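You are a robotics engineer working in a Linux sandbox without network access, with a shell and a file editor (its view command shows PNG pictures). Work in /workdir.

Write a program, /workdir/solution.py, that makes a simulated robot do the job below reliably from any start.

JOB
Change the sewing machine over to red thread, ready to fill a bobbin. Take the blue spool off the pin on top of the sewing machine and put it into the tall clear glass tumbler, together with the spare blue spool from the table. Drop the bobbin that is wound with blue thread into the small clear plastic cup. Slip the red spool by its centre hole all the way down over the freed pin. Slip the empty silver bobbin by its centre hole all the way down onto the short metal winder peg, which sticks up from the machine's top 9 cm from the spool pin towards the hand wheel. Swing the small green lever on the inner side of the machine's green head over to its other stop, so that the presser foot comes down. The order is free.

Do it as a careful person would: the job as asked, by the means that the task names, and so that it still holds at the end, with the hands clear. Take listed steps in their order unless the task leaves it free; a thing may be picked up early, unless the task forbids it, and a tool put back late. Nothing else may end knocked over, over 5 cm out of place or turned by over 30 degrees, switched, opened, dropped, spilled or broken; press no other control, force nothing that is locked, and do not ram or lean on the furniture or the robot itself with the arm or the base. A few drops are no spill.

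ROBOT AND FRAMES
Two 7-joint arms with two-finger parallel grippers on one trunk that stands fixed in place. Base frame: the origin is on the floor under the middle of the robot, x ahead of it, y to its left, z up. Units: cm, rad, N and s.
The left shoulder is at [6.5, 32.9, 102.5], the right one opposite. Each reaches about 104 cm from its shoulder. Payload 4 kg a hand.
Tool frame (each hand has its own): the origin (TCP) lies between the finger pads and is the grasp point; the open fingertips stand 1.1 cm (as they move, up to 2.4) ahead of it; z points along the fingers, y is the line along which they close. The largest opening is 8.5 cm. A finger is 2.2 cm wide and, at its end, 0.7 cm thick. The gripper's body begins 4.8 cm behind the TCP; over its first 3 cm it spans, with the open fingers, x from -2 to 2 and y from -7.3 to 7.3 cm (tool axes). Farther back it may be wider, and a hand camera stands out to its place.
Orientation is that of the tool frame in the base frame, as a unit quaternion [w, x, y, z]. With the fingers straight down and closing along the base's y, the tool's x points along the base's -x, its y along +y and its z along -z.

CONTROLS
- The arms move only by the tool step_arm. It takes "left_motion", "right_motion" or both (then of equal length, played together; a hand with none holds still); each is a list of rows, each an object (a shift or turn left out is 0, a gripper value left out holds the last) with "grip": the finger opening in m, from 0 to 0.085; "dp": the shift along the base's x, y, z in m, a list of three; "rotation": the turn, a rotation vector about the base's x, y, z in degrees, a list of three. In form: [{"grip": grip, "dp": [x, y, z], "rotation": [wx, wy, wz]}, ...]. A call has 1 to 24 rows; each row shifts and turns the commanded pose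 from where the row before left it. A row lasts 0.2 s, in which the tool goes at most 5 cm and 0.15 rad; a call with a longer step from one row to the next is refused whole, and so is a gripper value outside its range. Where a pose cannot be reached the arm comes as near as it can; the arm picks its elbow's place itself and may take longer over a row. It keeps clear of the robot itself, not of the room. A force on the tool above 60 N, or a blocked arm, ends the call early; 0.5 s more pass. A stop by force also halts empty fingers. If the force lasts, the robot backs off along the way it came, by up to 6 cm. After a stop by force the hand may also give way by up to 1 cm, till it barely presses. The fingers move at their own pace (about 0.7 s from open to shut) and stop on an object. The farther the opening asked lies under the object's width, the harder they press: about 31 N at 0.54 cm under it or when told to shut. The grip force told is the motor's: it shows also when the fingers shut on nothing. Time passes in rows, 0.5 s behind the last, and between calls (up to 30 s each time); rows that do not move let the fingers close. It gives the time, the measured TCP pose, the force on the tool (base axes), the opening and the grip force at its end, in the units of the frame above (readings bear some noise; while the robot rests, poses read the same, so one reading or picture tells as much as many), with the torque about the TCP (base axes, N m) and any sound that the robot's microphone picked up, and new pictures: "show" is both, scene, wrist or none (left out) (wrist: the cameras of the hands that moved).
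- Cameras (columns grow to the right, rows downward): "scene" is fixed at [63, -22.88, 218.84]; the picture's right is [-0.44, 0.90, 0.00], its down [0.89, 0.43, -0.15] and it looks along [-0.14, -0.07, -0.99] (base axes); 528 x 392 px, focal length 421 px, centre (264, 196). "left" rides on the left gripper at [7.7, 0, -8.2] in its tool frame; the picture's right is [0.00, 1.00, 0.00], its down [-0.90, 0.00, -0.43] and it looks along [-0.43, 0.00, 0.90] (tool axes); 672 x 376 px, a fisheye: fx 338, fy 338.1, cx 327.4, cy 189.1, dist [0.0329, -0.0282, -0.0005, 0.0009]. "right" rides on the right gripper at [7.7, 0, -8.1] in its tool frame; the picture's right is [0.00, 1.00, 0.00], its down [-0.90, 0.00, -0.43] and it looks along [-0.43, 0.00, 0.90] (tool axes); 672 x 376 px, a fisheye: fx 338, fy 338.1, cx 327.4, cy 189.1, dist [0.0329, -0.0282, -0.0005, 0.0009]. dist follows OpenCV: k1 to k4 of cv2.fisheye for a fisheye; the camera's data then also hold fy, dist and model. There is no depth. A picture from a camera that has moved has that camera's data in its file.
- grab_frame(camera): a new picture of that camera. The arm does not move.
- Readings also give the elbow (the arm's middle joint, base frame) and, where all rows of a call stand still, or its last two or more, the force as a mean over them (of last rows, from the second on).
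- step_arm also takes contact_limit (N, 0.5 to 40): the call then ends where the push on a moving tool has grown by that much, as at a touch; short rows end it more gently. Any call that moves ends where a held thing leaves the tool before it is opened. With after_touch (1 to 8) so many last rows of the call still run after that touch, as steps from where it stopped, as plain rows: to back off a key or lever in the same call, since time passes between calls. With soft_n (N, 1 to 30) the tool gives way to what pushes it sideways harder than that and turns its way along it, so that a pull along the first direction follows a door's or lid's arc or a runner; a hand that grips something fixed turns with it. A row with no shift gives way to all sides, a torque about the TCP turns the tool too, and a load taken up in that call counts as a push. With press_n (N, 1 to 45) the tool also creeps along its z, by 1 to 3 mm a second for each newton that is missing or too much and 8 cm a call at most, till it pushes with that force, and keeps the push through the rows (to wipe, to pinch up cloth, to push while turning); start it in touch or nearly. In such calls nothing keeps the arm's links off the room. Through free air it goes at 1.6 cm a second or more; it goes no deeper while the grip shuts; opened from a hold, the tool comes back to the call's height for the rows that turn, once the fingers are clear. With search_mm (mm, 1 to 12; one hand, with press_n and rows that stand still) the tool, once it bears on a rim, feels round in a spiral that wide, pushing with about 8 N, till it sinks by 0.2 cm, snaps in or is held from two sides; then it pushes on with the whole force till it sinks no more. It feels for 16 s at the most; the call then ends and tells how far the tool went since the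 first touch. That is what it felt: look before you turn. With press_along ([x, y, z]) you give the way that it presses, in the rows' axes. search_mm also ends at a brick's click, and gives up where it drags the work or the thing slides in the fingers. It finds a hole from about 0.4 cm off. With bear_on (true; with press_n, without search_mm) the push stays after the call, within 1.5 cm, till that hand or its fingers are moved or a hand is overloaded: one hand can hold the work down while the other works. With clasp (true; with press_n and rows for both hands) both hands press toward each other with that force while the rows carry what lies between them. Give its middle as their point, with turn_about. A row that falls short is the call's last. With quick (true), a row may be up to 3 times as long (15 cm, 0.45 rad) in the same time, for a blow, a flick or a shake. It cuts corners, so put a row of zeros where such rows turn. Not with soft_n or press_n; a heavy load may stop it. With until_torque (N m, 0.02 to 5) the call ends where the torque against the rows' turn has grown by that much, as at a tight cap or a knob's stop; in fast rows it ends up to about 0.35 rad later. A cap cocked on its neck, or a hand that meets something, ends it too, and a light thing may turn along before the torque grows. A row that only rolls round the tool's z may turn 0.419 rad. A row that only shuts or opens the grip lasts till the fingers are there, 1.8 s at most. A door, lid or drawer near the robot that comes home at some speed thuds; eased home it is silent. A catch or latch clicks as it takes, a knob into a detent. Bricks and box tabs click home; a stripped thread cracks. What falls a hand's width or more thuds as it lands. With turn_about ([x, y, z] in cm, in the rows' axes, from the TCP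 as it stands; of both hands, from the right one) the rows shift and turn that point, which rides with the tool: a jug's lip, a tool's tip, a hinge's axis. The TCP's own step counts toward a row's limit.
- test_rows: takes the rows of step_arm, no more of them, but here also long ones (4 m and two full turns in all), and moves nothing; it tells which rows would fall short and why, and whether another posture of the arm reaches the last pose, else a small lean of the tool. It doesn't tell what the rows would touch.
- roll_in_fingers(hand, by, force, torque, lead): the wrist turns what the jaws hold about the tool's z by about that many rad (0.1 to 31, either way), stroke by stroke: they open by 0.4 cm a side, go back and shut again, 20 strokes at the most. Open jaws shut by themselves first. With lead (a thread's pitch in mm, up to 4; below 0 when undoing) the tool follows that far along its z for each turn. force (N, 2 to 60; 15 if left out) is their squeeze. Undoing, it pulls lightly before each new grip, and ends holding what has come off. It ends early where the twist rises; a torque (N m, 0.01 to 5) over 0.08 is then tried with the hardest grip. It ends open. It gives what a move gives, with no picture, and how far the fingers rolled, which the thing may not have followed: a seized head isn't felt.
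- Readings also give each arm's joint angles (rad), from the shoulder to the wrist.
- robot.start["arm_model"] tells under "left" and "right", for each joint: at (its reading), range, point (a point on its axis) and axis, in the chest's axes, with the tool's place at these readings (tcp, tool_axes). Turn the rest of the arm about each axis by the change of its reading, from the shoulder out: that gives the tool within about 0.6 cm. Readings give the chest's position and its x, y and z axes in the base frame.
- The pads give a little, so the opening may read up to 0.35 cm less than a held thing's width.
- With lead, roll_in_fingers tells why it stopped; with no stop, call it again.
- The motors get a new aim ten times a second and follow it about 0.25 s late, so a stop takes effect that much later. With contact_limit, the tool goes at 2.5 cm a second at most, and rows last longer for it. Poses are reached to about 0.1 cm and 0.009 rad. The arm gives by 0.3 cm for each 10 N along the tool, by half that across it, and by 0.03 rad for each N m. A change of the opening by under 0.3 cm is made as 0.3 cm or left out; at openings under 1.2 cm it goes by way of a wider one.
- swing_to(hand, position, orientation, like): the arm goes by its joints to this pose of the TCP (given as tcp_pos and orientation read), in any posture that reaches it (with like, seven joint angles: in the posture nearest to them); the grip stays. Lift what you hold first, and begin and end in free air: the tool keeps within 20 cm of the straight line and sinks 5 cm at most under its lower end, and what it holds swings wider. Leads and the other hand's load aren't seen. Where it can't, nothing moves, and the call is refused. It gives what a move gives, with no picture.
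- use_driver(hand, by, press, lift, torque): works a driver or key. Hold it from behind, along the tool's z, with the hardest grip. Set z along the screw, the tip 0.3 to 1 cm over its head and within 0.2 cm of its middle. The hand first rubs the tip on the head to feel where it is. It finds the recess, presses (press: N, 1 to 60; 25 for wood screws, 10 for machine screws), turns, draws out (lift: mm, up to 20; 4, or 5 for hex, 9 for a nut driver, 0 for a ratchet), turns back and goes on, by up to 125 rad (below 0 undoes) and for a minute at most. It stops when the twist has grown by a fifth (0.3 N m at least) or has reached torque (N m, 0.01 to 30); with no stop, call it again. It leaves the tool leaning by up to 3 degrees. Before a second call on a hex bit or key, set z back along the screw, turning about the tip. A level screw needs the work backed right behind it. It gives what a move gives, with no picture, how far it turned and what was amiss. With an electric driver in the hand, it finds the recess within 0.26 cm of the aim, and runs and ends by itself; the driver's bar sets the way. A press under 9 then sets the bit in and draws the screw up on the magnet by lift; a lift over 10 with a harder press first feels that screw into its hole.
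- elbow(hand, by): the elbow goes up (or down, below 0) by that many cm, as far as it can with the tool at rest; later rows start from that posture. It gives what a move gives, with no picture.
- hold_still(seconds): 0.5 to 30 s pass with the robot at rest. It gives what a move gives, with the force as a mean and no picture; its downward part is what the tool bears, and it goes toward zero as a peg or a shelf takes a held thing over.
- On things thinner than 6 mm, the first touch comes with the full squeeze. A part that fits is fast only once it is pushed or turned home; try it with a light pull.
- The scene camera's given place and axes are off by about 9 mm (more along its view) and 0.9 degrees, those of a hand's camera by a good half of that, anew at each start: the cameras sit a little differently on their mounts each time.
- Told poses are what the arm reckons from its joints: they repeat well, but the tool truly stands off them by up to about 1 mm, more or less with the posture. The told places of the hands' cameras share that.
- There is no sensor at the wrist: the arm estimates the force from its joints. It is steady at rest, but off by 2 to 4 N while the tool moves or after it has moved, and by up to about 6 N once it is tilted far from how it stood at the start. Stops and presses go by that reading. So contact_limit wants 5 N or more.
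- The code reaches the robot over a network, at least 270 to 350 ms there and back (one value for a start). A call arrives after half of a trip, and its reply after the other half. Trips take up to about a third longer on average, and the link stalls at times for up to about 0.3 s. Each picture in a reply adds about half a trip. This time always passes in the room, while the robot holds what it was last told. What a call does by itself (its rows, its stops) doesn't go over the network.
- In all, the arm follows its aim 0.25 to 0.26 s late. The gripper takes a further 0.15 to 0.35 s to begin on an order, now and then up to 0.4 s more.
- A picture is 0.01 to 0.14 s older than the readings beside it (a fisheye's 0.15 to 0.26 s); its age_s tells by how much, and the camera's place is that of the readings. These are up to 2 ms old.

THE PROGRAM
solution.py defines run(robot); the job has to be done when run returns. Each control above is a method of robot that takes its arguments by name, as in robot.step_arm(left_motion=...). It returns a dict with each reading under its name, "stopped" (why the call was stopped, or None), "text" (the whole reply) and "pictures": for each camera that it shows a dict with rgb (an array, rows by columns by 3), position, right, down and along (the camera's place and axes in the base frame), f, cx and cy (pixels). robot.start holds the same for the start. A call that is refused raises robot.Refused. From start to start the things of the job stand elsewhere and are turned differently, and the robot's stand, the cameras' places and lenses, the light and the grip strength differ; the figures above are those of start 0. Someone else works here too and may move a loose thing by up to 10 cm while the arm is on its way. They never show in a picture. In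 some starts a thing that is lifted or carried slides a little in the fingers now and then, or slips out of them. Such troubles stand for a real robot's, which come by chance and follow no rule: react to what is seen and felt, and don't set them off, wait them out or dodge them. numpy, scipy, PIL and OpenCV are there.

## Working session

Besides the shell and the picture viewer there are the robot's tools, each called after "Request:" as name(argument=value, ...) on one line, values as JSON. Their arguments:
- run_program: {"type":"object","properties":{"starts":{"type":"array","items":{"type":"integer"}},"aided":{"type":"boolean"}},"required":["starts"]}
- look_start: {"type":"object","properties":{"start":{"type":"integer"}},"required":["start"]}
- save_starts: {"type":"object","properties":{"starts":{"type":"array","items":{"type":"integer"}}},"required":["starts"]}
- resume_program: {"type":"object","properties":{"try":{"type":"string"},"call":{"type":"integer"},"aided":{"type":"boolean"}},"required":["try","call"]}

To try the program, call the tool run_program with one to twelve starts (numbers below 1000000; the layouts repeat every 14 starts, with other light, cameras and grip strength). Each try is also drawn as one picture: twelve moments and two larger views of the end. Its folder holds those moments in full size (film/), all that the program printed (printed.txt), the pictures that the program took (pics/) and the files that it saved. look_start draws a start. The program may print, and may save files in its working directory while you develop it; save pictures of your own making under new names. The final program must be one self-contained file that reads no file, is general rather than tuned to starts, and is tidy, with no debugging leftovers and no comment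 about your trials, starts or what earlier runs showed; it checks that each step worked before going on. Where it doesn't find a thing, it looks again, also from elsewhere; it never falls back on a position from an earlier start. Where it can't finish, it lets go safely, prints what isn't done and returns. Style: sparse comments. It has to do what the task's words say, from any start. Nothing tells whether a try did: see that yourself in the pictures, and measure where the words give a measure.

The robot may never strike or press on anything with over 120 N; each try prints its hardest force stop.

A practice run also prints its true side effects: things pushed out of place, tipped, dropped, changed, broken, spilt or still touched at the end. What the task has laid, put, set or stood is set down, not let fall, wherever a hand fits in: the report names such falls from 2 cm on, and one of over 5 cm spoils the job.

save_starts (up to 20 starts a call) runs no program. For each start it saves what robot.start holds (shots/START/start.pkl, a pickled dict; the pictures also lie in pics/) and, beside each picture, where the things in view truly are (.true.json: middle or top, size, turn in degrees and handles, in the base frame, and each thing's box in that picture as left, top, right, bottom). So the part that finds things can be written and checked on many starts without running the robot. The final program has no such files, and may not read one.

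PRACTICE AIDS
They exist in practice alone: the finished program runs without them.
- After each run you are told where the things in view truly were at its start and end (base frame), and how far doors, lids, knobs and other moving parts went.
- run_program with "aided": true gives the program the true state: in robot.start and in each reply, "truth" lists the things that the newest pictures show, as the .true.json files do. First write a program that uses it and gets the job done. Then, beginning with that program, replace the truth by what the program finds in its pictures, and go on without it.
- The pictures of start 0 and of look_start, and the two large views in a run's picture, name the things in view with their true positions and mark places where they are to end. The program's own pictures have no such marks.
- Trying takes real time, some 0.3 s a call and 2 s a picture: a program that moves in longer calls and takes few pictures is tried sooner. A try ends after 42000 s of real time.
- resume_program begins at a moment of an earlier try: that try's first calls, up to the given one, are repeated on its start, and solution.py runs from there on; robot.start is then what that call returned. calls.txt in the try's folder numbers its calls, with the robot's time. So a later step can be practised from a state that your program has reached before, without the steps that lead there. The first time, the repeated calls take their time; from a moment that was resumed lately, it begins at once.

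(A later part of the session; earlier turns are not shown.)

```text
truly, at the start (base frame, cm): thread spool middle [57.0, -57.0, 111.5], turned 90.0 degrees; tumbler middle [67.5, -25.2, 84.6], turned 85.0 degrees; thread spool middle [82.1, -20.3, 82.5], turned -95.0 degrees; bobbin middle [91.1, -32.7, 80.6], turned 154.0 degrees; dosing cup middle [93.5, -24.2, 82.6], turned 66.0 degrees; thread spool middle [57.6, -34.5, 82.5], turned -27.0 degrees; spool pin top [57.0, -57.0, 109.1], turned 180.0 degrees; bobbin middle [60.5, -27.0, 80.6], turned 9.0 degrees; bobbin winder top [48.5, -55.0, 109.4], turned 180.0 degrees; presser foot lever middle [69.7, -49.1, 97.7], turned to 50.0 degrees (shut 0.0, open 50.0); sewing machine hand wheel middle [39.6, -55.0, 102.5], turned to -0.0 degrees (shut 0.0, open 360.0); sewing machine plug middle [35.0, -83.7, 100.0], turned -180.0 degrees; bobbin winder spindle middle [48.5, -55.0, 109.7], turned to 0.0 degrees (shut 0.0, open 360.0); sewing machine cord middle [38.2, -76.4, 84.1]; bobbin winder slider middle [51.8, -52.1, 109.8], slid to 0.0 (shut 0.0, open 2.0); sewing machine speed dial middle [47.5, -46.9, 99.0], turned to 55.0 degrees (shut 0.0, open 110.0)
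truly, at the end (base frame, cm): thread spool middle [68.4, -26.3, 83.7], turned 68.0 degrees; tumbler middle [67.5, -25.2, 84.6], turned 85.0 degrees; thread spool middle [66.5, -23.9, 83.7], turned -107.0 degrees; bobbin middle [93.5, -24.0, 81.0], turned 164.0 degrees; dosing cup middle [93.5, -24.2, 82.6], turned 66.0 degrees; thread spool middle [57.0, -56.9, 111.5], turned -22.0 degrees; spool pin top [57.0, -57.0, 109.1], turned 180.0 degrees; bobbin middle [48.5, -55.0, 110.0], turned 0.0 degrees; bobbin winder top [48.5, -55.0, 109.4], turned -153.0 degrees; presser foot lever middle [69.7, -49.2, 96.0], turned to -0.0 degrees (shut 0.0, open 50.0); sewing machine hand wheel middle [39.6, -55.0, 102.5], turned to 0.0 degrees (shut 0.0, open 360.0); sewing machine plug middle [35.0, -83.7, 100.0], turned -180.0 degrees; sewing machine cord middle [38.2, -76.4, 84.1]; bobbin winder slider middle [51.8, -52.1, 109.8], slid to 0.0 (shut 0.0, open 2.0); sewing machine speed dial middle [47.5, -46.9, 99.0], turned to 55.0 degrees (shut 0.0, open 110.0); sewing machine power switch middle [44.5, -46.9, 90.5], turned to -0.0 degrees (shut 0.0, open 50.0)
truly, parts that move: presser foot lever turns from 0 (shut) to 50 (open) degrees: 50 at the start, -0 to 50 on the way, -0 at the end; sewing machine hand wheel turns from 0 (shut) to 360 (open) degrees: -0 at the start, -0 to -0 on the way, 0 at the end; bobbin winder spindle turns from 0 (shut) to 360 (open) degrees: 0 at the start, 0 to 27.2 on the way, 26.6 at the end; bobbin winder slider slides from 0 (shut) to 20 (open) mm: 0 at the start, 0 to 0 on the way, 0 at the end; sewing machine speed dial turns from 0 (shut) to 110 (open) degrees: 55 at the start, 55 to 55 on the way, 55 at the end; sewing machine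 power switch turns from 0 (shut) to 50 (open) degrees: -0 at the start, -0 to -0 on the way, -0 at the end; needle drawer slides from 0 (shut) to 336 (open) mm: 0 at the start, 0 to 0 on the way, 0 at the end; sewing machine run button slides from 0 (shut) to 3 (open) mm: -0 at the start, -0 to -0 on the way, -0 at the end

start 2054: the program ran to its end; ended at 451 s after 267 calls; force stops 0; side effects: none; picture: runs/070_start2054/film.png
truly, at the start (base frame, cm): thread spool middle [80.6, -14.1, 111.5], turned 135.0 degrees; tumbler middle [68.7, 15.4, 84.6], turned 153.0 degrees; thread spool middle [76.5, 30.8, 82.5], turned -54.0 degrees; bobbin middle [88.4, 29.4, 80.6], turned -130.0 degrees; dosing cup middle [99.0, 26.2, 82.6], turned 51.0 degrees; thread spool middle [51.5, 3.0, 82.5], turned -108.0 degrees; spool pin top [80.6, -14.1, 109.1], turned -135.0 degrees; bobbin middle [63.6, 5.6, 80.6], turned -4.0 degrees; bobbin winder top [73.2, -18.7, 109.4], turned -135.0 degrees; presser foot lever middle [84.0, 0.4, 97.7], turned to 50.0 degrees (shut 0.0, open 50.0); sewing machine hand wheel middle [66.9, -25.1, 102.5], turned to -0.0 degrees (shut 0.0, open 360.0); sewing machine speed dial middle [66.7, -13.7, 99.0], turned to 55.0 degrees (shut 0.0, open 110.0); bobbin winder spindle middle [73.2, -18.7, 109.7], turned to 0.0 degrees (shut 0.0, open 360.0); sewing machine power switch middle [64.6, -15.8, 90.5], turned to -0.0 degrees (shut 0.0, open 50.0); bobbin winder slider middle [73.5, -14.4, 109.8], slid to 0.0 (shut 0.0, open 2.0); thimble middle [42.4, -7.1, 81.0], turned 135.0 degrees
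truly, at the end (base frame, cm): thread spool middle [69.1, 13.9, 83.7], turned -123.0 degrees; tumbler middle [68.6, 15.3, 84.6], turned 157.0 degrees; thread spool middle [67.7, 16.6, 83.7], turned -54.0 degrees; bobbin middle [99.2, 26.0, 81.0], turned -35.0 degrees; dosing cup middle [99.0, 26.1, 82.6], turned 51.0 degrees; thread spool middle [80.5, -14.1, 111.5], turned -148.0 degrees; spool pin top [80.6, -14.1, 109.1], turned -135.0 degrees; bobbin middle [73.2, -18.7, 110.0], turned -15.0 degrees; bobbin winder top [73.2, -18.7, 109.4], turned -141.0 degrees; presser foot lever middle [84.1, 0.4, 96.0], turned to -0.0 degrees (shut 0.0, open 50.0); sewing machine hand wheel middle [66.9, -25.1, 102.5], turned to -0.0 degrees (shut 0.0, open 360.0); sewing machine speed dial middle [66.7, -13.7, 99.0], turned to 55.0 degrees (shut 0.0, open 110.0); bobbin winder spindle middle [73.2, -18.7, 109.7], turned to -6.4 degrees (shut 0.0, open 360.0); sewing machine power switch middle [64.6, -15.8, 90.5], turned to -0.0 degrees (shut 0.0, open 50.0); bobbin winder slider middle [73.5, -14.4, 109.8], slid to 0.0 (shut 0.0, open 2.0); thimble middle [42.4, -7.1, 81.0], turned 135.0 degrees
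truly, parts that move: presser foot lever turns from 0 (shut) to 50 (open) degrees: 50 at the start, -0 to 50 on the way, -0 at the end; sewing machine hand wheel turns from 0 (shut) to 360 (open) degrees: -0 at the start, -0 to -0 on the way, -0 at the end; sewing machine speed dial turns from 0 (shut) to 110 (open) degrees: 55 at the start, 55 to 55 on the way, 55 at the end; bobbin winder spindle turns from 0 (shut) to 360 (open) degrees: 0 at the start, -6.6 to 0 on the way, -6.4 at the end; sewing machine power switch turns from 0 (shut) to 50 (open) degrees: -0 at the start, -0 to -0 on the way, -0 at the end; bobbin winder slider slides from 0 (shut) to 20 (open) mm: 0 at the start, 0 to 0 on the way, 0 at the end; needle drawer slides from 0 (shut) to 336 (open) mm: 0 at the start, 0 to 0 on the way, 0 at the end; sewing machine run button slides from 0 (shut) to 3 (open) mm: -0 at the start, -0 to -0 on the way, -0 at the end
```

View /workdir/runs/070_start2043/film.png

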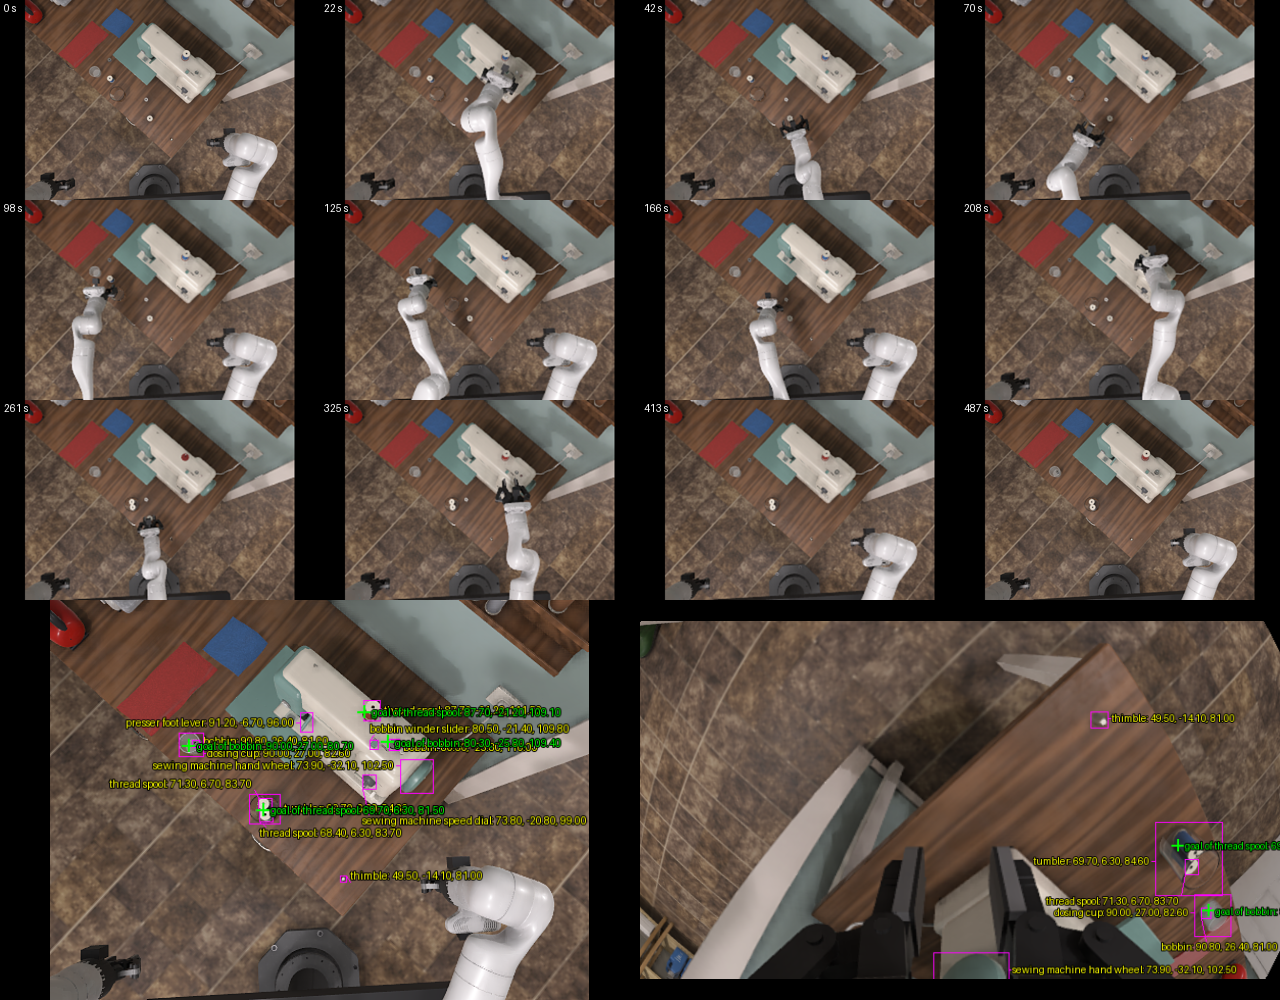

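```bash
cd /workdir && cmp solution.py dev/sol_068.py && echo "final file unchanged"; grep -H . runs/06[89]_*/printed.txt runs/070_*/printed.txt; grep -n -m4 "grip" runs/070_start2043/calls.txt | cut -c1-160; sed -n 1,6p runs/070_start2043/calls.txt | cut -c1-160
```

```text
final file unchanged
runs/069_start2036/printed.txt:Trouble: the blue spool left the fingers
runs/069_start2038/printed.txt:Trouble: the red spool left the fingers
runs/070_start2050/printed.txt:Trouble: the blue bobbin left the fingers
1 0.2 s grab_frame
2 10.3 s step_arm
3 11.6 s hold_still
4 12.0 s grab_frame
5 13.6 s hold_still
6 13.9 s grab_frame
```

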